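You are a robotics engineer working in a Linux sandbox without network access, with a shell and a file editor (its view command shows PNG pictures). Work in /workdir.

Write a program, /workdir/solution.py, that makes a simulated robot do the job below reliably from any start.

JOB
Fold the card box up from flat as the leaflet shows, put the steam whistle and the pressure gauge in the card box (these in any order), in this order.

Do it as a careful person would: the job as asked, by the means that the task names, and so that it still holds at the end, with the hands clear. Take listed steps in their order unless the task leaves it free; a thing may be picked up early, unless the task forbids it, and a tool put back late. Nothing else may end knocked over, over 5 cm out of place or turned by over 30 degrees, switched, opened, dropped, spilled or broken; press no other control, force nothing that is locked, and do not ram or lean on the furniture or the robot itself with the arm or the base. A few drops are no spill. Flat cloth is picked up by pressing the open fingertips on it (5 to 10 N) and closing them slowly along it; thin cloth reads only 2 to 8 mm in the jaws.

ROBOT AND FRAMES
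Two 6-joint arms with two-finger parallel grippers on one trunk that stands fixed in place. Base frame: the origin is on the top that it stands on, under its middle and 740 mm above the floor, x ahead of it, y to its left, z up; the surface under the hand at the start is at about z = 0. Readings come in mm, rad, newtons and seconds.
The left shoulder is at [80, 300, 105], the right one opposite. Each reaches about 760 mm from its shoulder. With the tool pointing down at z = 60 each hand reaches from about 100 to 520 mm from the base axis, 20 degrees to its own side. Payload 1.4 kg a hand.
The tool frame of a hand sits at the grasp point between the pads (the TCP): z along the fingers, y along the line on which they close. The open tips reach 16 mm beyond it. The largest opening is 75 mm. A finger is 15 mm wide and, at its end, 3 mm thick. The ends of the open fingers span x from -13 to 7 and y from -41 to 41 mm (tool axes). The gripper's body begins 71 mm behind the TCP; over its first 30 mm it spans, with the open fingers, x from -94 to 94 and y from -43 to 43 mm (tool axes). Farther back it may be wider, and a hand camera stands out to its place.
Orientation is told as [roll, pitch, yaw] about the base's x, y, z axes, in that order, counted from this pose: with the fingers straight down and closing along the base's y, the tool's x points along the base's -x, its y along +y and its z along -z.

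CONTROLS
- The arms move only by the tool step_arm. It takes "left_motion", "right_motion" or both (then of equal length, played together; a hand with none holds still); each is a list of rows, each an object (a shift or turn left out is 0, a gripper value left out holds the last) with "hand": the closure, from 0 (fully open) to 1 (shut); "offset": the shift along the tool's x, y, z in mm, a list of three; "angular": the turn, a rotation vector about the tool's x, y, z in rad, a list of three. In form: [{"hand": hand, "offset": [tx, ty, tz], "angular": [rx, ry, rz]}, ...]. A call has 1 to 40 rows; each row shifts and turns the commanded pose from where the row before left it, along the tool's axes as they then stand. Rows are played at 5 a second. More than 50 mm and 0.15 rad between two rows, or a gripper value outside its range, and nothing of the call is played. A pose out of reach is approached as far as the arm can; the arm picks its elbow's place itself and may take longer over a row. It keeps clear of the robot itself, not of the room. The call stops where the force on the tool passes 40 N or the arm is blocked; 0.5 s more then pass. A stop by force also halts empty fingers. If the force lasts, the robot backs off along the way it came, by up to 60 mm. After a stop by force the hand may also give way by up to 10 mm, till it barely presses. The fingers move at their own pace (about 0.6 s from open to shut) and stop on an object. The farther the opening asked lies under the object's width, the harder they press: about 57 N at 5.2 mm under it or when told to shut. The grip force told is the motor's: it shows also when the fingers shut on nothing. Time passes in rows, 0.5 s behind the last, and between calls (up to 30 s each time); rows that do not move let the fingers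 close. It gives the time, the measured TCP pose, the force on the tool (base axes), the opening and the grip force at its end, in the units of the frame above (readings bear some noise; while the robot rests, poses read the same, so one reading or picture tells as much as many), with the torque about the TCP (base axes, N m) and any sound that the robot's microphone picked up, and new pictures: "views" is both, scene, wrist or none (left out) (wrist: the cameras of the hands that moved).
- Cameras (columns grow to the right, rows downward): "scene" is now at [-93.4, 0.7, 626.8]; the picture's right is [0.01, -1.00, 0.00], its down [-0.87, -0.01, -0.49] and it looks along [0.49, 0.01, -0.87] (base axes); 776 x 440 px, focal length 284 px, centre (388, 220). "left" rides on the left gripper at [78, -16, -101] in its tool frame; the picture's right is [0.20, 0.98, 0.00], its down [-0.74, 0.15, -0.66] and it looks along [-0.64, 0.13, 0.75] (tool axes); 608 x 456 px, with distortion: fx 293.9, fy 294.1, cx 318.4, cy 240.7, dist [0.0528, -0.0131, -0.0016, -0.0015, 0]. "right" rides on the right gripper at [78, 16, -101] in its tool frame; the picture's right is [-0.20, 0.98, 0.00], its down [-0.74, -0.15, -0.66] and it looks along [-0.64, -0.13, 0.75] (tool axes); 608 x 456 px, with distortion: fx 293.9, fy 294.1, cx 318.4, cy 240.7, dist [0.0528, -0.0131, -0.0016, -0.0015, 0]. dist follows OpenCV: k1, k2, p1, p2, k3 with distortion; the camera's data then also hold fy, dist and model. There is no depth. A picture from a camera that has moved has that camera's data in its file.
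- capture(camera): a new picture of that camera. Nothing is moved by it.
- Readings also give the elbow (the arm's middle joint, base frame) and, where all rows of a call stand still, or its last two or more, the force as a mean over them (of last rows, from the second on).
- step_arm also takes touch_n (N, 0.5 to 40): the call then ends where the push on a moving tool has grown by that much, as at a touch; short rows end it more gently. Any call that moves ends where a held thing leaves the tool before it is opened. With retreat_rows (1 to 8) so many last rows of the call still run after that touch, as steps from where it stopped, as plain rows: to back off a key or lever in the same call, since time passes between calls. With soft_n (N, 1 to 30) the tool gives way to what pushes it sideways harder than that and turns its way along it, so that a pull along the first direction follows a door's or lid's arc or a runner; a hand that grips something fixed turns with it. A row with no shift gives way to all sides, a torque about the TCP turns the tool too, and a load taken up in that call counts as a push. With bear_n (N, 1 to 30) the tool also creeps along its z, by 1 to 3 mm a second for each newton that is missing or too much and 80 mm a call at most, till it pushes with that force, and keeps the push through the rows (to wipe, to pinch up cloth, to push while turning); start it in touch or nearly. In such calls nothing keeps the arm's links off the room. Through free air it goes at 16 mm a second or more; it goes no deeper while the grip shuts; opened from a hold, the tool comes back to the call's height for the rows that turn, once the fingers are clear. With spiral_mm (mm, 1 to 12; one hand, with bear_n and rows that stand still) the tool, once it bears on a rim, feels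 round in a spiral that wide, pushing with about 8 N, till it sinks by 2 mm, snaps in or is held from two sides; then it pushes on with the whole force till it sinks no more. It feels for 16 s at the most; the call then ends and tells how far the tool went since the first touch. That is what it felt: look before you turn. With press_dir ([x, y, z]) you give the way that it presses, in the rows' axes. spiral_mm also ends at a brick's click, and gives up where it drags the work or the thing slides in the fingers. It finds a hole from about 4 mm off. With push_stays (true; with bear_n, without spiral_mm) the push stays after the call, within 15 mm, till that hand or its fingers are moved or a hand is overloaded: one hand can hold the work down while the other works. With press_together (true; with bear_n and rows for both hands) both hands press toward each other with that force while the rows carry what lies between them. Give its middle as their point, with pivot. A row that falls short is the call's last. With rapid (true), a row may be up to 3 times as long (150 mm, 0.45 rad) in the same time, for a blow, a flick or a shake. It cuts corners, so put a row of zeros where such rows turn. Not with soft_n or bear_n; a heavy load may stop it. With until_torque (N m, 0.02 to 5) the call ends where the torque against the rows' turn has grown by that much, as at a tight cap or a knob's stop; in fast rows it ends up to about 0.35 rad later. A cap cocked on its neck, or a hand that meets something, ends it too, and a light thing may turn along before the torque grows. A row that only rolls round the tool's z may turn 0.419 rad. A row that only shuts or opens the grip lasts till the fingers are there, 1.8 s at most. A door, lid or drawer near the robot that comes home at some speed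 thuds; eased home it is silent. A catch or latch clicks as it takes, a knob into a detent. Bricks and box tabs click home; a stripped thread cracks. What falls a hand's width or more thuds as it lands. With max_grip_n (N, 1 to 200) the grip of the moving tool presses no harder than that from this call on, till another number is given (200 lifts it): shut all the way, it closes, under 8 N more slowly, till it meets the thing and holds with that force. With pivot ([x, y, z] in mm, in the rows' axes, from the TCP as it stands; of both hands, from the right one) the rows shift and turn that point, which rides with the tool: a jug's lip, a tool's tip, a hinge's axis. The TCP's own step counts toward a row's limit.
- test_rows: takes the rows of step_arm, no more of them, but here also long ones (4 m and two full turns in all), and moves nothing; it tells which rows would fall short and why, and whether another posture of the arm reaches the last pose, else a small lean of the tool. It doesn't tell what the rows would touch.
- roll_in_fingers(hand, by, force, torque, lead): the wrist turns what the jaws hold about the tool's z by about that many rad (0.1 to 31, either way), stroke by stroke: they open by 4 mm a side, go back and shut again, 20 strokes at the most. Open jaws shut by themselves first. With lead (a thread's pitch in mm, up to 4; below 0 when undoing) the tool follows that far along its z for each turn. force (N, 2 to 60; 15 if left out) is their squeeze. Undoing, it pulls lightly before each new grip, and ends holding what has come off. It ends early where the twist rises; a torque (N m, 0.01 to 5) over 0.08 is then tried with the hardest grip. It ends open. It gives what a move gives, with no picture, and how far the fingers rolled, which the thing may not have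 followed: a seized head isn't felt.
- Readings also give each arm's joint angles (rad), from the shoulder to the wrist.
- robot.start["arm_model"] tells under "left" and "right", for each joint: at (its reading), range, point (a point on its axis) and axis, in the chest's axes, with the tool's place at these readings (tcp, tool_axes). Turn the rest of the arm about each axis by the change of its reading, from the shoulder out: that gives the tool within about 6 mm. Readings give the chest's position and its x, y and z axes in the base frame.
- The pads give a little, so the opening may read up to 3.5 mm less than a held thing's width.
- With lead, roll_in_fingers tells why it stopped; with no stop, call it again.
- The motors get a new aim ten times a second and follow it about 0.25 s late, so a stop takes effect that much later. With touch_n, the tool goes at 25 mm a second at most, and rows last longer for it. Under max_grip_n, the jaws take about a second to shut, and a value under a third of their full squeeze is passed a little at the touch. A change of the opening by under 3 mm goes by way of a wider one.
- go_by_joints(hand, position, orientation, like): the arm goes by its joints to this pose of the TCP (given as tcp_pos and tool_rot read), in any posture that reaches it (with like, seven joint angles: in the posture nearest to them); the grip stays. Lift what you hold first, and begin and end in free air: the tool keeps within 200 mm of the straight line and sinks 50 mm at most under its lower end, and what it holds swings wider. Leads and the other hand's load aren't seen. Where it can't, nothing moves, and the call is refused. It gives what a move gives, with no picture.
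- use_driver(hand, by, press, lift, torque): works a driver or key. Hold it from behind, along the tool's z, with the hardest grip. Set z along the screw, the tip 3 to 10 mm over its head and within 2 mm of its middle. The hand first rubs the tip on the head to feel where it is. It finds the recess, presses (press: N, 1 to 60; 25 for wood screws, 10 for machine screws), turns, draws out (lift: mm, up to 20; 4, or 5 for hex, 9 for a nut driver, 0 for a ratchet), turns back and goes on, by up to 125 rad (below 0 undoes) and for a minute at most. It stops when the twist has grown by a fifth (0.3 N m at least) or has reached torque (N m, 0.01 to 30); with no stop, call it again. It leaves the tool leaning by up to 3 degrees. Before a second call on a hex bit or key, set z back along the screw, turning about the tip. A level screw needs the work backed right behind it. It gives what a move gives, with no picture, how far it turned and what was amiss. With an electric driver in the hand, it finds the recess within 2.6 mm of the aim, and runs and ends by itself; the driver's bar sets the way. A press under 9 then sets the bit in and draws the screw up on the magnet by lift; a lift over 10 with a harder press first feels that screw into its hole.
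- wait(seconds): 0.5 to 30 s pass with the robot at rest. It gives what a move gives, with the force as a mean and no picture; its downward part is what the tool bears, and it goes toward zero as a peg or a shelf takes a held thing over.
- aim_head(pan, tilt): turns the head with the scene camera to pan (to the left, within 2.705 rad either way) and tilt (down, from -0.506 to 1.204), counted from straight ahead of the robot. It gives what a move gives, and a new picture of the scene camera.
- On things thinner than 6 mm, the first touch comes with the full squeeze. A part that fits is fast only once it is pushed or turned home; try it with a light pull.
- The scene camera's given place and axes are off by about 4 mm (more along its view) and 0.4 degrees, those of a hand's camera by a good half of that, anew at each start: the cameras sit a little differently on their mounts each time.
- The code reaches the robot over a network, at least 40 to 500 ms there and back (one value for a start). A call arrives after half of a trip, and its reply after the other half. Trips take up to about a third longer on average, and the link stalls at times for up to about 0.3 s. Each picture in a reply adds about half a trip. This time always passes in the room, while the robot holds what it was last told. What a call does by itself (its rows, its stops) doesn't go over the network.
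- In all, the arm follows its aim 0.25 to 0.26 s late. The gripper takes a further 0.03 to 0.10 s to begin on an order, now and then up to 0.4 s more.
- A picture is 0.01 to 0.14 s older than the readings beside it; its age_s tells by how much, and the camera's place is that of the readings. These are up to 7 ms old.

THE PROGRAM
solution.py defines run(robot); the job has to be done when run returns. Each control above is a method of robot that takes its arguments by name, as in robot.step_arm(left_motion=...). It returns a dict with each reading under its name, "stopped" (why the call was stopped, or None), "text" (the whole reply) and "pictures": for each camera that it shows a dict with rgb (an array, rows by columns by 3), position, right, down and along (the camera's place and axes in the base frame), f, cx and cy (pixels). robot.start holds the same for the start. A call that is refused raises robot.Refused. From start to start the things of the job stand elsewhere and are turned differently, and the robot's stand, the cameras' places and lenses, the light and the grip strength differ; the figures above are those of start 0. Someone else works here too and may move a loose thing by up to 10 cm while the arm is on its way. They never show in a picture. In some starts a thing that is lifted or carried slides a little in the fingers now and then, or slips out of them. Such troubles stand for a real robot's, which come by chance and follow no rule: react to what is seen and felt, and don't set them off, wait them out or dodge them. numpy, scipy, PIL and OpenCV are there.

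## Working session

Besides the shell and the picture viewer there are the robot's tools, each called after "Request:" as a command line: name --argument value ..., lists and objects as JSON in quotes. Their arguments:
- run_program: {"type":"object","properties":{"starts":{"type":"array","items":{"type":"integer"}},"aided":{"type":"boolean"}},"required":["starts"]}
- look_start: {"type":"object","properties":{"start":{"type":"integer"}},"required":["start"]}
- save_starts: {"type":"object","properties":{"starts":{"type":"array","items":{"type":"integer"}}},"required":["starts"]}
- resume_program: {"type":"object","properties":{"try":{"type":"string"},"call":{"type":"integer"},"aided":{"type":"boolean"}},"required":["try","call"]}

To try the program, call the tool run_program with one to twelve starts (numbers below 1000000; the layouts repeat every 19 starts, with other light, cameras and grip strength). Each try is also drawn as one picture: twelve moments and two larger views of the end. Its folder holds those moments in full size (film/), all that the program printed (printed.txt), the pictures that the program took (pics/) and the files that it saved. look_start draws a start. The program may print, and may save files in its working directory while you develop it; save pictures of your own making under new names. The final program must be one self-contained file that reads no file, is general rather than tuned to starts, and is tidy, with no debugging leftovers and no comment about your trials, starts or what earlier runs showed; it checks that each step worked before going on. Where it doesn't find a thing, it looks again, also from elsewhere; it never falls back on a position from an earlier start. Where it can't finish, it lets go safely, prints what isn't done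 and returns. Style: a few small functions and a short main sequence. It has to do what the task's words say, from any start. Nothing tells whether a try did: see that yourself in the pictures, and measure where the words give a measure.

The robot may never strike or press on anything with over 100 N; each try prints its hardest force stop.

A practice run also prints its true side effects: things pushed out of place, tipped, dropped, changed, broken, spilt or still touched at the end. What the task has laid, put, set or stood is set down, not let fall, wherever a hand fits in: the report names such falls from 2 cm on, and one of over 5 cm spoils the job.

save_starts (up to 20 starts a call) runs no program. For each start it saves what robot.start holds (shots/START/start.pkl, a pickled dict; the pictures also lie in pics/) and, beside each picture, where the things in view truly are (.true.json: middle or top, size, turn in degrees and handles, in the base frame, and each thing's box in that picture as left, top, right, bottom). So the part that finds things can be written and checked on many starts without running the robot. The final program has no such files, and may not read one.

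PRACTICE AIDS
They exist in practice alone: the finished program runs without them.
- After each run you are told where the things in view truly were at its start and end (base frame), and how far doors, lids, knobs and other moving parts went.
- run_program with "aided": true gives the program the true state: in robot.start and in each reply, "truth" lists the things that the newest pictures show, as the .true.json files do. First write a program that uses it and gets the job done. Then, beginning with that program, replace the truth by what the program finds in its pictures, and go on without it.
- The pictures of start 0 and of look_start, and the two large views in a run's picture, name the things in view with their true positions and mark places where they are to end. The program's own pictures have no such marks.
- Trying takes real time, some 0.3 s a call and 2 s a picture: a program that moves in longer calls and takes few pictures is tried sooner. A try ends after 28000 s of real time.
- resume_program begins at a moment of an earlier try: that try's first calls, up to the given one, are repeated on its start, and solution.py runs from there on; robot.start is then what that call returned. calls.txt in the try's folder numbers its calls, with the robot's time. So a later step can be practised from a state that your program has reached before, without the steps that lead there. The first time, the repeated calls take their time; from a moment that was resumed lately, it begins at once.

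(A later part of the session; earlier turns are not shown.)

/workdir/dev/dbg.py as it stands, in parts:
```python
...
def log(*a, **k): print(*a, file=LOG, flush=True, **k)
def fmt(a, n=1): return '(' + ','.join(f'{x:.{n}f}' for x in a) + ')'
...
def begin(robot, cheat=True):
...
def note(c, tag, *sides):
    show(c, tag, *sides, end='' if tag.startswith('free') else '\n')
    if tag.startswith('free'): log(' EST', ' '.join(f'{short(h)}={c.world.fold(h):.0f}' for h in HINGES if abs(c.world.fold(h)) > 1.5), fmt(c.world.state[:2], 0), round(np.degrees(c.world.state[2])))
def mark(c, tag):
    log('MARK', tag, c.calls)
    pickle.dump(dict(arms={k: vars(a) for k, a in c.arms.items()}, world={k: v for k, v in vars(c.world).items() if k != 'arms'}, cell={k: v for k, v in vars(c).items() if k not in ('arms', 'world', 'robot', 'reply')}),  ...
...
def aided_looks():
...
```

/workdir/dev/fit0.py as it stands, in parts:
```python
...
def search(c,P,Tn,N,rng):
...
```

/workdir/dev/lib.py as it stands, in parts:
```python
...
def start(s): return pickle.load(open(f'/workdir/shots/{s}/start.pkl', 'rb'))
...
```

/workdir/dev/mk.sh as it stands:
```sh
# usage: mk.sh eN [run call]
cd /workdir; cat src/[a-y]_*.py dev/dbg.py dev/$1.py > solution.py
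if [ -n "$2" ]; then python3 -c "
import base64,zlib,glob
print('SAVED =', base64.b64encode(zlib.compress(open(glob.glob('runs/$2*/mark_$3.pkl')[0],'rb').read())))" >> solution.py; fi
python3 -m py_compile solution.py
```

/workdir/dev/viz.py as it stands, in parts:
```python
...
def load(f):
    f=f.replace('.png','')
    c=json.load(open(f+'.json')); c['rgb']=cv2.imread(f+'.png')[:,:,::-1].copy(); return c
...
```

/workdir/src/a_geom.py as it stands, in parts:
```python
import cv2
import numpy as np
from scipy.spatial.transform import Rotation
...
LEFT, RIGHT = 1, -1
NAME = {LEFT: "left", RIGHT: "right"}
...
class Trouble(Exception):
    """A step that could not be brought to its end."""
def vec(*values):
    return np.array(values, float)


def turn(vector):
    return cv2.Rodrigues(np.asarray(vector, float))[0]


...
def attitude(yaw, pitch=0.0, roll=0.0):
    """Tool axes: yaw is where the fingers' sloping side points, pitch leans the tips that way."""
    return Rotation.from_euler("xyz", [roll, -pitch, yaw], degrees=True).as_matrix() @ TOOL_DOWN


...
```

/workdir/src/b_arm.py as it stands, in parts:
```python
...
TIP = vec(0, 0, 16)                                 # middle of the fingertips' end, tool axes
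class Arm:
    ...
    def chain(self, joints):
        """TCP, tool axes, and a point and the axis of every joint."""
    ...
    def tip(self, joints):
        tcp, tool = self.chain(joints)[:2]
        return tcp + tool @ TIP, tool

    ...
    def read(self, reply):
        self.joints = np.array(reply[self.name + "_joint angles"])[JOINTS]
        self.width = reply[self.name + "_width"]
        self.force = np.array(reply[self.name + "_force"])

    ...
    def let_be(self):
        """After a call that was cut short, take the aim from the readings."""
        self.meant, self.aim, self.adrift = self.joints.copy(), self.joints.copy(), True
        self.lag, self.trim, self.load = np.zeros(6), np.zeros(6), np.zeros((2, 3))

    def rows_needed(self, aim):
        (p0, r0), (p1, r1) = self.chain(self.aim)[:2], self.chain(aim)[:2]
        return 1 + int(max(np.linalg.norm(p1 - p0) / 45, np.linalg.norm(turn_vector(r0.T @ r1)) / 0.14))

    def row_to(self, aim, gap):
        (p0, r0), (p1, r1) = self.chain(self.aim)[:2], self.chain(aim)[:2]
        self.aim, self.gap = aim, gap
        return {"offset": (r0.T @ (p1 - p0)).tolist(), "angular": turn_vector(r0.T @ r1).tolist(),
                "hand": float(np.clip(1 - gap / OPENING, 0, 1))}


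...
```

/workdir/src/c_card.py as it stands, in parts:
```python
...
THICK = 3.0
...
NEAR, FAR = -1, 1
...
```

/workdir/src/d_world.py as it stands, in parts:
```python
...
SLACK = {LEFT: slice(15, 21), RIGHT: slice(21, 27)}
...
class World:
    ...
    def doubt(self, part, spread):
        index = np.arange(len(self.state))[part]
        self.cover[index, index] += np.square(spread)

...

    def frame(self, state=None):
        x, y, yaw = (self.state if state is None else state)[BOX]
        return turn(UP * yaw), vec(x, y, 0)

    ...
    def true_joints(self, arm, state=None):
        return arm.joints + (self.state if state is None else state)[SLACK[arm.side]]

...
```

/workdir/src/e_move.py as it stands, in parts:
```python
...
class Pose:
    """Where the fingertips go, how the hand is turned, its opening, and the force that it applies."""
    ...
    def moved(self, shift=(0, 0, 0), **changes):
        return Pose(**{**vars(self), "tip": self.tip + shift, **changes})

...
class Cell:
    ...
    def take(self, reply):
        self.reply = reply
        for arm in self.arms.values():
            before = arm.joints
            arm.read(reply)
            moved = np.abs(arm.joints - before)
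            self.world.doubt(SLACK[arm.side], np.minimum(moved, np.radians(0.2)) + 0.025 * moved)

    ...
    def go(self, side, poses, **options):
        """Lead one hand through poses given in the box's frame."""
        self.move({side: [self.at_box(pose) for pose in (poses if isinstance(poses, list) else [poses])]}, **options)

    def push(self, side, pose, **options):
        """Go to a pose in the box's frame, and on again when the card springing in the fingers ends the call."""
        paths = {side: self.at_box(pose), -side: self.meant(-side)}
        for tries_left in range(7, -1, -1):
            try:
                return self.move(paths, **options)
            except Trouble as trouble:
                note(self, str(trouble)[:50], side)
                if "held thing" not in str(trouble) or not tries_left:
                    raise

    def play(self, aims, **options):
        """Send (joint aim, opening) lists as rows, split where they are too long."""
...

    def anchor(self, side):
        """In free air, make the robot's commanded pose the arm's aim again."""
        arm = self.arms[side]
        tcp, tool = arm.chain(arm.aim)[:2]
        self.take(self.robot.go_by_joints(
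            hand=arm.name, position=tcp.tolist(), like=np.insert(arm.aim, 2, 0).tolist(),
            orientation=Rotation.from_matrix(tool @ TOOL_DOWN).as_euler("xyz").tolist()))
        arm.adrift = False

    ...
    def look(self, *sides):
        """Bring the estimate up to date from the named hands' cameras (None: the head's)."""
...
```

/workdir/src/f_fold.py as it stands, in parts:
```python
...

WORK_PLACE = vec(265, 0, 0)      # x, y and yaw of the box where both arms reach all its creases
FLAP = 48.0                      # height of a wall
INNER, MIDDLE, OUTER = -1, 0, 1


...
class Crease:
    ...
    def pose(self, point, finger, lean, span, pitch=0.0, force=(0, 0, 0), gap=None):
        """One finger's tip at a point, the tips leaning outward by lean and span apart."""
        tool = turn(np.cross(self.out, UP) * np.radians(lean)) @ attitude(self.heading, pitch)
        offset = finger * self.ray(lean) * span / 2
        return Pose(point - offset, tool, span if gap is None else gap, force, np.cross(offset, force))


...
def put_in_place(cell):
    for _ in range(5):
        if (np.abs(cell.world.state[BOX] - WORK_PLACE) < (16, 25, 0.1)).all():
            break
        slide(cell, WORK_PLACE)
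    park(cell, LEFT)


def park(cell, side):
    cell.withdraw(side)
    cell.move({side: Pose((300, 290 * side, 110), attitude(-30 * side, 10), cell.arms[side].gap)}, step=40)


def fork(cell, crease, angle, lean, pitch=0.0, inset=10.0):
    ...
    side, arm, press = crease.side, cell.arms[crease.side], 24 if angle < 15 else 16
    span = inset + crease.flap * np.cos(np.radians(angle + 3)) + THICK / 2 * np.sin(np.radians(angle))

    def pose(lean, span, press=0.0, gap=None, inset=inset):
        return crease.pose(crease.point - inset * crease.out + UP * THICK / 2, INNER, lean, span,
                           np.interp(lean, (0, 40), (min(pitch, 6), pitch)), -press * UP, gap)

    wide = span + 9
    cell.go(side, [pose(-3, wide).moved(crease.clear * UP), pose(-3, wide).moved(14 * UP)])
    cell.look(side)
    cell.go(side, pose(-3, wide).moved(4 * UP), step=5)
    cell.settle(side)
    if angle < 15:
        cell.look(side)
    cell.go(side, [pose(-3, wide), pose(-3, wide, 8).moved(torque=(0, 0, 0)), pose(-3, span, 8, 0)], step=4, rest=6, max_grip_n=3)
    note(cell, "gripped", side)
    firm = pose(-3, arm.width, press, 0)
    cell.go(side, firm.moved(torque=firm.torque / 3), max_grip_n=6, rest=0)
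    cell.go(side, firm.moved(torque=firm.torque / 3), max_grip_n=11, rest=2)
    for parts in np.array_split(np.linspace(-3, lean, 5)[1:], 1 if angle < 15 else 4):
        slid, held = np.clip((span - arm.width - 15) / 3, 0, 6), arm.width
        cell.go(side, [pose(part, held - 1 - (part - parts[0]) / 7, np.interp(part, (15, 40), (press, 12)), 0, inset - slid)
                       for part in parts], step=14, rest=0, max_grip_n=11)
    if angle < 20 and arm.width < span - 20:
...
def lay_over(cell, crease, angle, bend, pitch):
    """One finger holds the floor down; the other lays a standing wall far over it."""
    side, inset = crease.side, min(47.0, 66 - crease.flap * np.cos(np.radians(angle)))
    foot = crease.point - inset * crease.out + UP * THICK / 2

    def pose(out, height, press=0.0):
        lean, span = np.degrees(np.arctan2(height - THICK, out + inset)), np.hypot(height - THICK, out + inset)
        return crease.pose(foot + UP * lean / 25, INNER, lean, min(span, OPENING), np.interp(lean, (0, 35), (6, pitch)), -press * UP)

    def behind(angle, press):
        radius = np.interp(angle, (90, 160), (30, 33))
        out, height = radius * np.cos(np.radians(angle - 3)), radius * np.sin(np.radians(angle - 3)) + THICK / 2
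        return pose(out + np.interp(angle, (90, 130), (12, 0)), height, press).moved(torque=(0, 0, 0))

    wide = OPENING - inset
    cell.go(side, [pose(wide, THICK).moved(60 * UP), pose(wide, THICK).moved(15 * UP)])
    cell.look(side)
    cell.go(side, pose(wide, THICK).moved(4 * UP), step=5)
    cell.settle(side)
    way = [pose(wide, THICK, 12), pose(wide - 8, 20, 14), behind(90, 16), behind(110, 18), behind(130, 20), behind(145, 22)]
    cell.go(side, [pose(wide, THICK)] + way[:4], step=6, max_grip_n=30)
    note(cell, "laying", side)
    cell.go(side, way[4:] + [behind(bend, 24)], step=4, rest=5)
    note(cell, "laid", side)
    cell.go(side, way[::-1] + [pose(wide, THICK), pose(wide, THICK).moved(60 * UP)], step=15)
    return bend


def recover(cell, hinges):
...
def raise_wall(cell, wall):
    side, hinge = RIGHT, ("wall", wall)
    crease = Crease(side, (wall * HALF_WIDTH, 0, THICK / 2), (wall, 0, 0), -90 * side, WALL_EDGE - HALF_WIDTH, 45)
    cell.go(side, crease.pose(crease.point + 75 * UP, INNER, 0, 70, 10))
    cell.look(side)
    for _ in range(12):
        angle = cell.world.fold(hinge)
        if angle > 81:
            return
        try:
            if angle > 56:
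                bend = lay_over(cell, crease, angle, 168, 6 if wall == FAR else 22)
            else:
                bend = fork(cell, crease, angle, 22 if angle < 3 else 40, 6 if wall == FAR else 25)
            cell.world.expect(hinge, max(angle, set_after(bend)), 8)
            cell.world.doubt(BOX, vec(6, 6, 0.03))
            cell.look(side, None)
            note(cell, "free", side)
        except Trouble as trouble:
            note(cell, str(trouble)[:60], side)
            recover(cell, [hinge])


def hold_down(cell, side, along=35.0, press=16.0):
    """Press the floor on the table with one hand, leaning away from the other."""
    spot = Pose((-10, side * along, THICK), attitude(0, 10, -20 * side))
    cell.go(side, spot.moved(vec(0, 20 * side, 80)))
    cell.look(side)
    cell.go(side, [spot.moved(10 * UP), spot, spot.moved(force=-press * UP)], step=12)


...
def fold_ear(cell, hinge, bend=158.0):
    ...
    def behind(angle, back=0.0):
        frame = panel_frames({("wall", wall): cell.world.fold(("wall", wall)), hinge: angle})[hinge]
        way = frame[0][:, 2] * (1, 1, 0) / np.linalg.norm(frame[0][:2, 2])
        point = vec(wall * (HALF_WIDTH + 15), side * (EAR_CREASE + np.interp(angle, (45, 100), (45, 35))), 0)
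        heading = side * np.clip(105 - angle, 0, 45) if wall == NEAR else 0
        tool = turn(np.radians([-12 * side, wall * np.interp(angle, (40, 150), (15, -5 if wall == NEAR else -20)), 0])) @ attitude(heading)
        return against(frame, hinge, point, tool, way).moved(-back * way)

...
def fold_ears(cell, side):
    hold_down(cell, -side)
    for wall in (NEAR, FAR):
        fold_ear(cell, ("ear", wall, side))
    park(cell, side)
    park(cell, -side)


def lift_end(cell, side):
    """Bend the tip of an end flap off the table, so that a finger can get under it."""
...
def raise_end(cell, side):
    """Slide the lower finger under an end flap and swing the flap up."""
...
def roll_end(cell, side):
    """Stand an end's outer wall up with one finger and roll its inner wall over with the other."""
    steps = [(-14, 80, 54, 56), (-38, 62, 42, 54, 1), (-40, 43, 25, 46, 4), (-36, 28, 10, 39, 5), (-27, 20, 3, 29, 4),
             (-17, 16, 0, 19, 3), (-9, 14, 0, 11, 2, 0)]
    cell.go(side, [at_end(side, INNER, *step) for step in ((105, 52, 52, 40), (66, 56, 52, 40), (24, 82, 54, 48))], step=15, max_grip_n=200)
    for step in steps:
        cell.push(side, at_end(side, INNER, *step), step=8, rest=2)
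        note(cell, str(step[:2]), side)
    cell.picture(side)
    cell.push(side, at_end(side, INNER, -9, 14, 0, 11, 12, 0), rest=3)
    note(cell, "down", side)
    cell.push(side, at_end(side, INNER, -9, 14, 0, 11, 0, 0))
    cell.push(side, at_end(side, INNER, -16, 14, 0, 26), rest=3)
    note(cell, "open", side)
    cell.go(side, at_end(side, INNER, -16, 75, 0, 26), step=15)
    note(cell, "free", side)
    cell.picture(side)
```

```bash
cd /workdir; for R in runs/031_start10 runs/031_start9; do echo $R; cat $R/log.txt | grep -v -e gripped -e laying | sed -e 's/ EST.*//' -e 's/ !!taken.*//' | cut -c1-170; done
```

```text
runs/031_start10
[free slid] 20s #17 | l (-20,117,80) e(-1,3,-2) F(0,-1,-0) w=0 | r (25,-76,83) e(-1,1,-1) F(0,-0,-1) w=0 |  box=267,-18,2,82,0
[free slid] 36s #34 | l (-12,113,81) e(-1,0,-1) F(-1,1,-1) w=0 | r (22,-84,83) e(0,-1,0) F(0,1,-1) w=0 |  box=267,-14,2,84,0
[free slid] 52s #51 | l (-9,110,81) e(-0,-0,-1) F(-0,0,-0) w=0 | r (23,-86,81) e(1,-2,-2) F(0,-1,-1) w=0 |  box=266,-13,2,84,0
[free] 74s #68 | r (69,3,50) e(2,0,-4) F(0,0,-1) w=54 | F=2 box=265,-13,2,84,0
[rolled 22] 87s #79 | r (75,4,12) e(3,4,0) F(3,2,17) w=46 | F=28 box=266,-13,2,84,0
[free] 91s #82 | r (86,1,46) e(-1,1,-1) F(-1,-1,-1) w=70 | F=8 box=263,-13,2,84,0
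[rolled 40] 106s #93 | r (71,7,21) e(3,7,4) F(2,2,12) w=44 | F=53 box=265,-13,2,84,0
[free] 109s #96 | r (87,1,46) e(-1,-0,-2) F(-2,-1,0) w=70 | F=22 box=262,-13,2,84,0
[rolled 40] 127s #109 | r (68,9,21) e(1,9,5) F(1,3,14) w=40 | F=68 box=261,-14,2,84,0
[free] 130s #112 | r (87,1,46) e(-2,-0,-2) F(-3,-2,-1) w=70 | F=33 box=259,-14,2,84,0
[rolled 40] 146s #124 | r (54,9,7) e(-4,9,4) F(-1,4,18) w=4 | F=124 box=261,-14,2,84,0
[pinch 40] 146s #125 | r (55,8,9) e(-4,8,5) F(-1,3,16) w=4 | F=124 box=261,-14,2,84,0
[pinch 46] 148s #126 | r (54,8,7) e(-5,8,3) F(-2,4,20) w=4 | F=129 box=261,-14,2,84,0
[free] 152s #129 | r (70,-2,61) e(-1,-2,-5) F(-0,0,-1) w=40 | F=71 box=258,-14,2,84,0
[laid] 166s #137 | r (33,0,6) e(11,0,-2) F(2,1,20) w=17 | F=139 efl=-11 efr=-11 box=258,-14,2,84,0
[free] 171s #140 | r (58,-4,59) e(2,-3,-3) F(-0,-2,-1) w=75 | F=79 box=254,-14,2,84,0
[stopped in row 11 (right hand): the held thing left the tool] 184s #148 | r (43,6,21) e(0,0,0) F(1,2,2) w=15 | F=111 box=242,-10,2,84,0
[free recovered] 189s #154 | F=80 box=217,-7,2,86,0
[laid] 201s #159 | r (33,-1,8) e(11,-1,0) F(2,3,19) w=17 | F=140 efl=-11 efr=-11 box=218,-8,2,86,0
[free] 206s #162 | r (58,-3,60) e(3,-2,-1) F(0,-1,-0) w=75 | F=82 box=214,-7,2,86,0
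[stopped in row 11 (right hand): the held thing left the tool] 218s #169 | r (43,3,21) e(0,0,0) F(1,-0,2) w=20 | F=109 box=202,-5,2,86,0
[free recovered] 222s #175 | F=82 box=178,-4,2,88,0
EXC Trouble("stopped in row 8 (right hand): the arm was blocked (arm near the robot's body); the commanded pose is now the measured one") [('run', 1023), ('main', 1048), 
runs/031_start9
[free slid] 16s #16 | l (-9,106,81) e(1,0,-1) F(0,0,-2) w=0 | r (-12,-91,82) e(1,-1,-1) F(-0,0,-2) w=0 |  box=271,-8,2,-89,0
[free] 36s #30 | r (82,2,51) e(3,-2,-3) F(1,1,1) w=0 |  box=266,-7,2,-89,0
[free] 51s #41 | r (80,-1,51) e(2,-3,-5) F(0,-1,-1) w=0 |  box=262,-7,2,-90,0
[free] 69s #55 | r (93,3,54) e(1,-3,-1) F(0,-1,-1) w=0 |  box=245,-7,2,-89,0
[free] 85s #68 | r (79,2,55) e(2,-3,-0) F(-0,-0,-1) w=0 |  box=242,-6,2,-90,0
[free] 103s #82 | r (67,0,52) e(1,-2,-3) F(0,0,-1) w=54 | F=3 box=245,-6,2,-90,0
[rolled 40] 116s #91 | r (73,3,19) e(4,3,1) F(3,2,8) w=43 | F=18 box=246,-6,2,-90,0
[free] 119s #94 | r (88,0,48) e(1,-2,0) F(-1,-1,0) w=70 | F=18 box=243,-6,2,-90,0
[rolled 40] 136s #107 | r (72,4,20) e(5,4,3) F(2,1,12) w=42 | F=62 box=243,-6,2,-90,0
[free] 140s #110 | r (90,-1,48) e(1,-1,1) F(-2,-2,-1) w=70 | F=28 box=239,-6,2,-90,0
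[rolled 40] 157s #123 | r (68,4,16) e(3,4,2) F(2,1,12) w=33 | F=84 box=239,-6,2,-90,0
[pinch 40] 159s #124 | r (61,2,11) e(-1,2,-1) F(2,0,7) w=16 | F=110 box=241,-6,2,-90,0
[pinch 46] 160s #125 | r (58,1,6) e(-4,1,-1) F(-1,0,14) w=2 | F=134 box=242,-6,2,-90,0
[free] 164s #128 | r (70,-2,64) e(3,-3,-3) F(-0,-0,-1) w=39 | F=72 box=241,-6,2,-90,0
[laid] 180s #136 | r (34,-1,7) e(12,-1,-1) F(2,1,19) w=17 | F=139 efl=-10 efr=-10 box=239,-6,2,-90,0
[free] 184s #139 | r (64,-3,60) e(4,-3,-3) F(-0,-0,-1) w=75 | F=79 box=232,-6,2,-90,0
[laid] 199s #147 | r (35,-1,8) e(12,-1,1) F(2,1,19) w=18 | F=140 efl=-12 efr=-12 box=232,-6,2,-90,0
[free] 204s #150 | r (60,-3,60) e(3,-4,-3) F(-1,-1,-1) w=75 | F=82 box=227,-6,2,-90,0
[laid] 219s #158 | r (36,1,8) e(14,1,0) F(2,1,20) w=18 | F=140 efl=-11 efr=-11 box=228,-6,2,-90,0
[free] 224s #161 | r (61,-4,61) e(5,-6,-2) F(-0,0,-1) w=75 | F=82 box=222,-6,2,-90,0
[free] 245s #177 | r (-74,-3,55) e(-0,-3,-2) F(0,-1,-1) w=57 | N=6 F=82 box=219,-8,2,-90,0
[rolled 40] 260s #188 | r (-76,-4,17) e(-7,-4,-1) F(-4,1,10) w=44 | N=20 F=82 box=219,-8,2,-90,0
[free] 263s #191 | r (-89,-1,47) e(0,-2,-1) F(-0,-1,1) w=70 | N=20 F=82 box=222,-8,2,-89,0
[rolled 40] 280s #204 | r (-74,-2,14) e(-7,-2,-1) F(-4,2,11) w=38 | N=74 F=82 box=221,-9,2,-89,0
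[free] 284s #207 | r (-87,-1,47) e(1,-2,-1) F(1,-2,-1) w=70 | N=34 F=82 box=222,-9,2,-89,0
[rolled 40] 299s #219 | r (-54,-6,-1) e(5,-6,-4) F(-2,5,15) w=4 | N=122 F=82 box=229,-15,2,-94,0
[pinch 40] 301s #220 | r (-53,-7,-1) e(5,-7,-5) F(-1,3,12) w=3 | N=124 F=82 box=229,-15,2,-94,0
[pinch 46] 302s #221 | r (-54,-8,-0) e(4,-8,-4) F(-5,2,11) w=4 | N=127 F=82 box=229,-16,2,-93,0
[free] 306s #224 | r (-79,-2,69) e(0,-3,-0) F(1,-0,-1) w=40 | N=70 F=82 box=230,-16,2,-93,0
[laid] 321s #232 | r (-41,-9,5) e(-19,-9,-3) F(-2,3,20) w=17 | N=139 F=82 enl=-10 enr=-10 box=230,-16,2,-93,0
[free] 326s #235 | r (-57,-1,59) e(-2,-2,-3) F(-1,1,-1) w=75 | N=79 F=82 box=233,-17,2,-93,0
[laid] 341s #243 | r (-41,-7,6) e(-19,-7,-1) F(-2,4,21) w=17 | N=139 F=82 enl=-11 enr=-11 box=233,-17,2,-93,0
[free] 346s #246 | r (-58,-3,60) e(-3,-3,-3) F(0,1,-1) w=75 | N=81 F=82 box=236,-17,2,-93,0
[free slid] 369s #265 | l (24,102,81) e(0,1,0) F(1,0,-1) w=0 | r (35,-94,78) e(-0,-2,-4) F(0,0,-1) w=0 | N=81 F=79 box=260,-3,2,-92,0
MARK walls 267
[ear] 393s #274 | r (-42,-69,16) e(2,-8,-2) F(0,-1,-0) w=0 | N=73 F=79 enr=143 box=260,-3,2,-92,0
[free ear] 397s #277 | r (-28,-107,77) e(2,-5,-3) F(1,1,-1) w=0 | N=73 F=79 enr=76 box=260,-3,2,-92,0
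EXC Trouble('stopped in row 6 (right hand): the arm was blocked; the commanded pose is now the measured one') [('run', 1023), ('main', 1049), ('fold_ears', 894), ('fold_e
```

```bash
cd /workdir; for i in 1 2 3 4 5 6; do echo "== e$i"; cut -c1-200 dev/e$i.py | head -24; done; grep -h gripped runs/031_start9/log.txt runs/031_start10/log.txt | cut -c1-120
```

```text
== e1
def run(robot):
    import os; print(os.getcwd(), os.listdir('.'))
    b = Bot(robot)
    print(robot.start.get('truth'))
    D = np.radians
    r = b.go(left=([330, 150, 200], rpy(D([0, 0, -30]))), right=([330, -200, 200], rpy(D([0,0,30]))), views='both', tag='a')
    print(r['text']); print(r.keys()); print(folds(r))
    r = b.go(right=([300, -60, 130], rpy(D([0,35,17]))), left=([300, 250, 200], rpy(D([0,0,0]))), views='both', tag='b')
    r = b.go(right=([290, -150, 60], rpy(D([0,35,17]))), views='both', tag='c')
    r = b.go(right=([420, -50, 150], rpy(D([0,-35,10]))), views='both', tag='leaflet')
    r = b.go(right=([300, -60, 120], rpy(D([0,0,0]))), left=([300, 130, 100], rpy(D([0,0,-90]))), views='both', tag='look at the hand')
    r = b.go(right=([300, -60, 120], rpy(D([0,0,90]))), views='both', tag='look at the hand')
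    r = b.go(right=[([300, -60, 120], rpy(D([0,0,90])))]*5, hr=1, views='none', tag='shut')
    robot.capture(camera='left'); robot.capture(camera='right')
    r = b.go(right=([300, -60, 120], rpy(D([0,0,0]))), views='both', tag='look at the hand')
    r=robot.capture(camera='left'); print(r.keys(), r['text'])
    r=robot.test_rows(right_motion=[{'offset':[-600,0,0]}]); print(r)
== e2
def run(robot):
    b = Bot(robot)
    D = np.radians
    r = b.go(left=([330, 250, 130], rpy(D([0, 0, -30]))), right=([290, -90, 130], rpy(D([0,0,45]))), views='both', tag='a')
    r = b.go(right=([340, -60, 100], rpy(D([0,0,17]))), views='both', tag='b')
    r = b.go(right=([320, -170, 40], rpy(D([0,0,17]))), views='both', tag='c')
    r = b.go(right=([320, -170, 100], rpy(D([0,0,17]))), tag='c')
    r = b.go(right=([400, 0, 100], rpy(D([0,-30,10]))), views='both', tag='leaflet')
    r = b.go(right=([300, -60, 100], rpy(D([0,0,0]))), left=([300, 90, 110], rpy(D([0,-10,-90]))), views='both', tag='look at the hand')
    r = b.go(right=([300, -60, 100], rpy(D([0,0,90]))), views='both', tag='look at the hand')
    robot.capture(camera='left')
    r = b.go(right=[([300, -60, 100], rpy(D([0,0,90])))]*5, hr=1, views='none', tag='shut')
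    robot.capture(camera='left'); robot.capture(camera='right')
    r = b.go(right=([300, -60, 100], rpy(D([0,0,0]))), views='both', tag='look at the hand')
    r=robot.capture(camera='left')
    r = b.go(right=([300, -60, 100], rpy(D([0,0,45]))), views='both', tag='look at the hand')
    r=robot.capture(camera='left')
    print('.'*10)
== e3
def run(robot):
    b = Bot(robot)
    D = np.radians
    r = b.go(left=([300, 250, 130], rpy(D([0, -30, -60]))), right=([300, -150, 100], rpy(D([0,0,0]))), tag='a')
    r = b.go(left=([300, 60, 130], rpy(D([0, -80, -80]))),  tag='a')
    print(r['text'])
    for hr in (0,1):
      for yaw in (-45,0,45,90,135):
        r = b.go(right=[([300, -150, 100], rpy(D([0,0,yaw])))]*3, hr=hr, tag='y')
        robot.capture(camera='left')
    print('.'*10)
== e4
# work frame: x across the box (away from the robot), y along the box (left)
def run(robot):
    b = Bot(robot); t = truth(robot.start, 'card box')
    b.frame(t['centre'], D(t['yaw']+90))
    HL = [0, -32, -85]; HR = [0, -22, 90]
    b.go(left=b.at([0, 65, 80], HL), right=b.at([-116, -60, 80], HR), hl=1, hr=1, tag='over', still=2)
    b.go(left=b.at([0, 65, 15], HL), right=b.at([-116, -60, 15], HR), tag='down', views='both', still=2)
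    b.go(left=b.at([0, 65, -14], HL), tag=f'press', still=2, mm=10)
    b.go(right=b.at([-114, -60, -3], HR), tag=f'press', still=2, mm=6)
    for x in (-106, -98, -90):
        b.go(right=b.at([x, -60, -3], HR), tag=f'push {x}', still=2, mm=4, views='wrist' if x in (-90,) else 'none')
    for z in (-1, 1, 3, 5, 8, 11, 15, 20):
        b.go(right=b.at([-90, -60, z], HR), tag=f'lift {z}', still=1, mm=1.5, views='wrist' if z in (3, 8, 20) else 'none')
    for a in (45, 60, 75, 90, 105, 120):
        b.go(right=b.at([-61.5-36*np.cos(D(a)), -60, 36*np.sin(D(a))], HR), tag=f'arc {a}', still=1, mm=5, views='wrist' if a in (60, 90) else 'none')
    b.go(right=b.at([-110, -60, 35], HR), tag='off', still=3, mm=10, views='both')
    b.r = robot.wait(seconds=5); b.show([], 'wait')
    print('.'*1500)
== e5
import pickle
def run(robot):
    b = Bot(robot); t = truth(robot.start, 'card box')
    b.frame(t['centre'], 0)
    rng = np.random.default_rng(1); log = []
    for h, s in (('right', -1), ('left', 1)):
        A = Arm(robot.start, h); home = b.cmd[h]; n = 0
        while n < 22:
            yaw = -s*rng.uniform(-20, 130); z = rng.uniform(15, 110)
            r = [rng.uniform(-30, 30), rng.uniform(-28, 10), yaw]
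            p, R = b.at([rng.uniform(-70, 50), s*rng.uniform(-40, 130), z], r)
            p0, R0_ = b.cmd[h]; w = Rot.from_matrix(R0_.T@R).as_rotvec(); q = None; ok = True
            for f in np.linspace(0, 1, 8):
                pp, RR = p0+(p-p0)*f, R0_@rv(w*f)
                q, e = A.ik(pp, RR, q, 0.08)
                cam = pp + RR@[78, 0, -101]
                if e > 0.5 or cam[2] < 60 or (pp+RR@[-130, 0, -200])[0] > 450 and f == 1: ok = False; break
            if not ok: continue
            cam = p + R@[78, 0, -101]; ax = R@[-.35, 0, .93]; hit = cam - ax*cam[2]/ax[2]
            if np.linalg.norm((hit-b.O)[:2]*[1.5, 1]) > 150: continue
            n += 1
            r = b.go(**{h: (p, R)}, hl=n % 2, hr=n % 2, still=2, views='wrist', tag=str(n))
            log.append(dict(h=h, cmd=b.cmd[h], q=q, r=r))
        b.go(**{h: home}, tag='home')
== e6
def main(robot):
    c = begin(robot); B = c.at_box
    hold = Pose((0, 65, 3), attitude(-85, 30)); work = Pose((-113, -60, 0), attitude(90, 15, 10))
    c.move({LEFT: B(hold.moved((0, 0, 50))), RIGHT: B(work.moved((0, 0, 50)))}); log(c.look(LEFT, RIGHT))
    c.move({LEFT: B(hold.moved((0, 0, 12))), RIGHT: B(work.moved((0, 0, 12)))}); log(c.look(LEFT, RIGHT)); show(c, 'hover', LEFT, RIGHT)
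    c.move({LEFT: B(hold.moved((0, 0, 5))), RIGHT: B(work.moved((0, 0, 5)))}); show(c, 'hover', LEFT, RIGHT)
    c.settle(LEFT); c.settle(RIGHT); show(c, 'settled', LEFT, RIGHT)
    c.move({LEFT: [B(hold), B(hold.moved(force=(0, 0, -18)))]}, step=3); show(c, 'hold', LEFT)
    c.move({RIGHT: [B(work), B(work.moved(force=(0, 0, -1.5)))]}, step=2); show(c, 'down', RIGHT)
    log(c.look(LEFT, RIGHT)); show(c, 'looked', LEFT, RIGHT)
    edge = work.moved((1, 0, 0))
    c.move({RIGHT: [B(edge.moved(force=(3, 0, -1))), B(edge.moved(force=(7, 0, -1)))]}, step=2); show(c, 'push', RIGHT)
    c.picture(RIGHT)
    for a in (3, 6, 10, 15, 20, 30, 45, 60, 75, 90, 105, 120):
        r = 50 - min(a, 40) / 5; al = np.radians(a); radial = vec(-np.cos(al), 0, np.sin(al)); tang = vec(np.sin(al), 0, np.cos(al))
        p = Pose(vec(-61.5, -60, 0) + r * radial, work.tool, 0, -radial * max(0, 7 - a / 6) + tang * 1.5)
        c.move({RIGHT: B(p)}, step=3); show(c, f'arc {a}', RIGHT)
        if a in (10, 45, 90): c.picture(RIGHT)
    c.move({RIGHT: B(Pose((-115, -60, 35), work.tool))}, step=10); show(c, 'off', RIGHT)
    c.picture(RIGHT); c.picture(LEFT); c.picture()
    c.take(robot.wait(seconds=5)); show(c, 'wait')
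[gripped] 29s #24 | r (87,1,3) e(7,1,1) F(1,0,4) w=34 |  box=267,-8,2,-89,0
[gripped] 43s #35 | r (86,0,3) e(5,0,1) F(2,0,7) w=38 |  box=263,-7,2,-90,0
[gripped] 62s #49 | r (90,3,4) e(10,3,2) F(0,0,4) w=14 |  box=255,-6,2,-89,0
[gripped] 78s #62 | r (87,1,3) e(6,1,1) F(-0,1,5) w=38 |  box=242,-6,2,-90,0
[gripped] 95s #76 | r (82,-1,2) e(2,-1,0) F(2,1,8) w=56 |  box=244,-6,2,-90,0
[gripped] 111s #88 | r (83,1,2) e(3,1,1) F(1,-0,7) w=53 | F=3 box=247,-6,2,-90,0
[gripped] 129s #101 | r (80,0,2) e(1,0,1) F(2,0,8) w=54 | F=18 box=245,-6,2,-90,0
[gripped] 150s #117 | r (78,-0,2) e(1,-0,0) F(0,0,8) w=50 | F=28 box=241,-6,2,-90,0
[gripped] 236s #171 | r (-84,1,1) e(-4,1,-0) F(-1,-1,9) w=52 | F=82 box=221,-6,2,-90,0
[gripped] 255s #185 | r (-86,-1,1) e(-5,-1,-1) F(-1,-0,9) w=52 | N=6 F=82 box=217,-8,2,-90,0
[gripped] 273s #198 | r (-82,-0,1) e(-3,-0,-1) F(-1,0,8) w=52 | N=20 F=82 box=220,-8,2,-89,0
[gripped] 293s #213 | r (-79,-1,-0) e(-2,-1,-2) F(-2,-1,8) w=47 | N=36 F=82 box=220,-9,2,-89,0
[gripped] 66s #62 | r (82,-2,1) e(1,-2,-1) F(0,1,8) w=56 |  box=267,-13,2,84,0
[gripped] 82s #76 | r (82,1,2) e(2,1,0) F(0,1,9) w=53 | F=2 box=267,-13,2,84,0
[gripped] 100s #90 | r (81,-0,1) e(1,-0,-1) F(2,2,8) w=53 | F=8 box=265,-13,2,84,0
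[gripped] 120s #103 | r (81,2,1) e(2,2,-0) F(1,0,6) w=44 | F=23 box=262,-13,2,84,0
[gripped] 139s #118 | r (78,2,2) e(1,2,0) F(1,1,9) w=44 | F=34 box=261,-14,2,84,0
```

View /workdir/runs/031_start9/film.png

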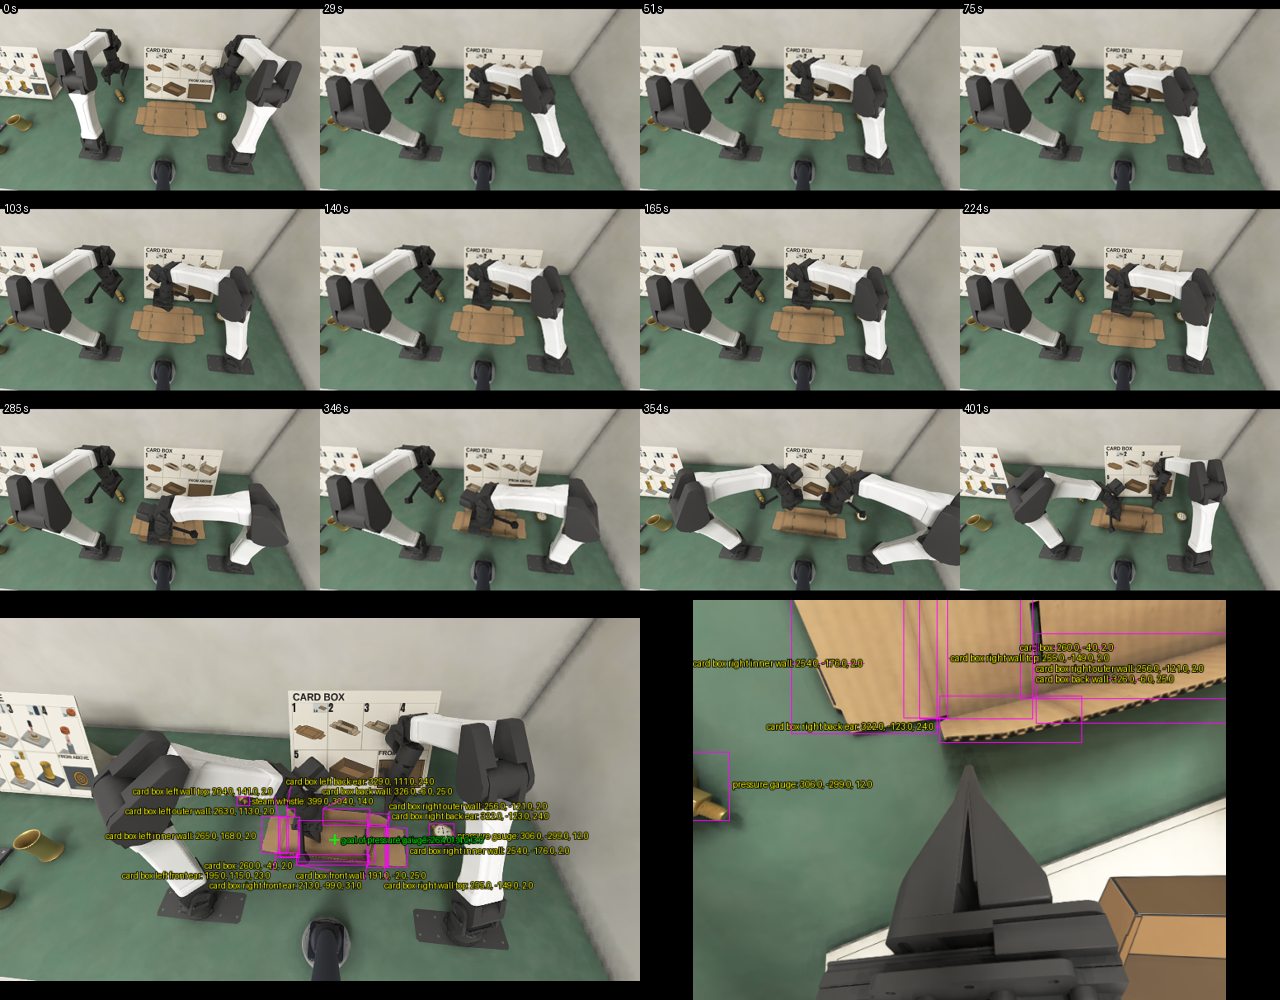

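```bash
cd /workdir; python3 -c "
import json
for s in (9,15,16,11):
    import glob
    f=sorted(glob.glob(f'shots/{s}/pics/*scene*.true.json'))[0]
    T=json.load(open(f)); T=T if isinstance(T,list) else T.get('things',T)
    for t in T:
        if 'leaflet' in t['name']: print(s,t)
"
```

```text
9 {'name': 'box leaflet', 'centre': [498.0, -62.0, 133.0], 'size': [420.0, 193.0, 265.0], 'yaw': -90.0, 'tilt': 0, 'foot_top_z': [0.0, 265.0], 'box': [349, 91, 541, 227]}
15 {'name': 'box leaflet', 'centre': [488.0, -70.0, 133.0], 'size': [420.0, 193.0, 265.0], 'yaw': -92.0, 'tilt': 0, 'foot_top_z': [0.0, 265.0], 'box': [410, 33, 621, 207]}
16 {'name': 'box leaflet', 'centre': [497.0, 149.0, 133.0], 'size': [420.0, 193.0, 265.0], 'yaw': -90.0, 'tilt': 0, 'foot_top_z': [0.0, 265.0], 'box': [331, 0, 560, 186]}
```

```bash
cd /workdir; python3 - <<'E'
s=open('src/e_move.py').read()
a=s.index('    def push(self'); b=s.index('    def anchor(self')
s=s[:a]+'''    def play(self, aims, restarts=8, **options):
        """Send (joint aim, opening) lists as rows. Card that springs in the fingers ends a call, and the rest is sent anew."""
        rows, steps = {side: [] for side in aims}, []
        for step, both in enumerate(zip(*aims.values())):
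            count = max(self.arms[side].rows_needed(aim) for side, (aim, _) in zip(aims, both))
            steps += [step] * count
            for side, (aim, gap) in zip(aims, both):
                arm = self.arms[side]
                rows[side] += [arm.row_to(part, gap) for part in np.linspace(arm.aim, aim, count + 1)[1:]]
        for first in range(0, len(steps), 40):
            motions = {NAME[side] + "_motion": some[first:first + 40] for side, some in rows.items()}
            self.take(self.robot.step_arm(**motions, views="none", **options))
            why = self.reply["stopped"] or ("a pose was out of reach" if any("out of reach" in key for key in self.reply) else "")
            sprung = re.search(r"row (\\d+).*held thing", why)
            if sprung and restarts:
                note(self, why[:40], *aims)
                aims = {side: aims.get(side, [(arm.aim, arm.gap)] * (steps[-1] + 1))[steps[first + int(sprung[1]) - 1]:]
                        for side, arm in self.arms.items()}
                for arm in self.arms.values():
                    arm.aim, arm.adrift = arm.joints.copy(), True
                return self.play(aims, restarts - 1, **options)
            if why:
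                for arm in self.arms.values():
                    arm.let_be()
                raise Trouble(why)

'''+s[b:]
open('src/e_move.py','w').write(s)

s=open('src/a_geom.py').read()
s=s.replace('import cv2\n','import re\n\nimport cv2\n',1); open('src/a_geom.py','w').write(s)

s=open('src/d_world.py').read()
s=s.replace('''    def frame(self, state=None):''','''    def touch(self, arm, heights, spread=0.4):
        """Learn from the open fingertips resting on known heights, the one nearer the box's middle first."""
        tcp, tool, points, axes = arm.chain(self.true_joints(arm))
        tips = sorted((tcp + tool @ (TIP + (0, way * arm.width / 2, 0)) for way in (1, -1)),
                      key=lambda tip: np.linalg.norm(tip[:2] - self.state[:2]))
        jacobian = np.zeros((2, len(self.state)))
        jacobian[:, SLACK[arm.side]] = [np.cross(axes, tip - points)[:, 2] for tip in tips]
        self.doubt(SLACK[arm.side], np.radians([0.1, 0.1, 0.2, 0.7, 0.7, 0.2]))
        gain = self.cover @ jacobian.T @ np.linalg.inv(jacobian @ self.cover @ jacobian.T + spread ** 2 * np.eye(2))
        log('  touch', fmt(np.array(tips)[:, 2]))
        self.state = self.state + gain @ (heights - np.array(tips)[:, 2])
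        self.cover = self.cover - gain @ jacobian @ self.cover

    def frame(self, state=None):''',1)
open('src/d_world.py','w').write(s)

s=open('src/f_fold.py').read()
s=s.replace('vec(265, 0, 0)','vec(257, 0, 0)')
s=s.replace('''    cell.go(side, [pose(-3, wide), pose(-3, wide, 8).moved(torque=(0, 0, 0)), pose(-3, span, 8, 0)], step=4, rest=6, max_grip_n=3)
''','''    if angle < 6:
        cell.go(side, [pose(-3, wide), pose(-3, wide, 22).moved(torque=(0, 0, 0))], step=4, rest=2)
        cell.world.touch(arm, vec(THICK, 0))
    cell.go(side, [pose(-3, wide), pose(-3, wide, 9).moved(torque=(0, 0, 0)), pose(-3, span, 9, 0)][angle < 6:], step=4, rest=6, max_grip_n=3)
''')
s=s.replace('''    note(cell, "laid", side)
''','''    note(cell, "laid", side)
    for _ in range(HOLDS):
        cell.take(cell.robot.wait(seconds=20))
    note(cell, "held", side)
''')
s=s.replace('''        if angle > 81:
            return
        try:
''','''        if angle > 85:
            return
        if cell.world.state[0] < WORK_PLACE[0] - 40:
            park(cell, side)
            put_in_place(cell)
        try:
''')
s=s.replace('''        heading = side * np.clip(105 - angle, 0, 45) if wall == NEAR else 0
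        tool = turn(np.radians([-12 * side, wall * np.interp(angle, (40, 150), (15, -5 if wall == NEAR else -20)), 0])) @ attitude(heading)
''','''        heading = side * (np.clip(105 - angle, 0, 45) if wall == NEAR else -np.clip(90 - angle, 0, 75))
        tilt = np.interp(angle, (40, 150), (-15, 5) if wall == NEAR else (4, -20))
        tool = turn(np.radians([-12 * side, tilt, 0])) @ attitude(heading)
''')
s=s.replace('cell.push(','cell.go(')
s=s.replace('INNER, MIDDLE, OUTER = -1, 0, 1','INNER, MIDDLE, OUTER = -1, 0, 1\nHOLDS = 1')
open('src/f_fold.py','w').write(s)
E
cat > dev/e18.py <<'E'
def layout(robot):
    t = next(t for t in robot.start['truth'] if t['name'] == 'card box')
    L = [(286,-50),(372,-99),(336,-112),(313,13),(265,-60),(319,90),(282,194),(302,149),(213,-106),(280,-25),(266,-48),(155,-22),(315,-48),(237,11),(260,81),(233,8),(217,136),(398,-71),(234,42)]
    return int(np.argmin(np.linalg.norm(np.array(L) - t['centre'][:2], axis=1)))
def end(c, side):
    lift_end(c, side)
    c.go(side, Pose((0, 200 * side, 70), attitude(0, 10), 36))
    hold_down(c, -side); raise_end(c, side); roll_end(c, side); park(c, side); park(c, -side); c.look(None); note(c, 'free done')
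def main(robot):
    global HOLDS
    c = begin(robot); aided_looks(); L = layout(robot)
    put_in_place(c)
    if L != 0:
        HOLDS = 1 if L == 10 else 2
        raise_wall(c, FAR); raise_wall(c, NEAR); park(c, RIGHT); put_in_place(c); park(c, RIGHT); mark(c, 'walls')
        fold_ears(c, RIGHT); fold_ears(c, LEFT); c.look(None); mark(c, 'ears')
    end(c, RIGHT); end(c, LEFT)
E
sh dev/mk.sh e18
```

```text
(no output)
```

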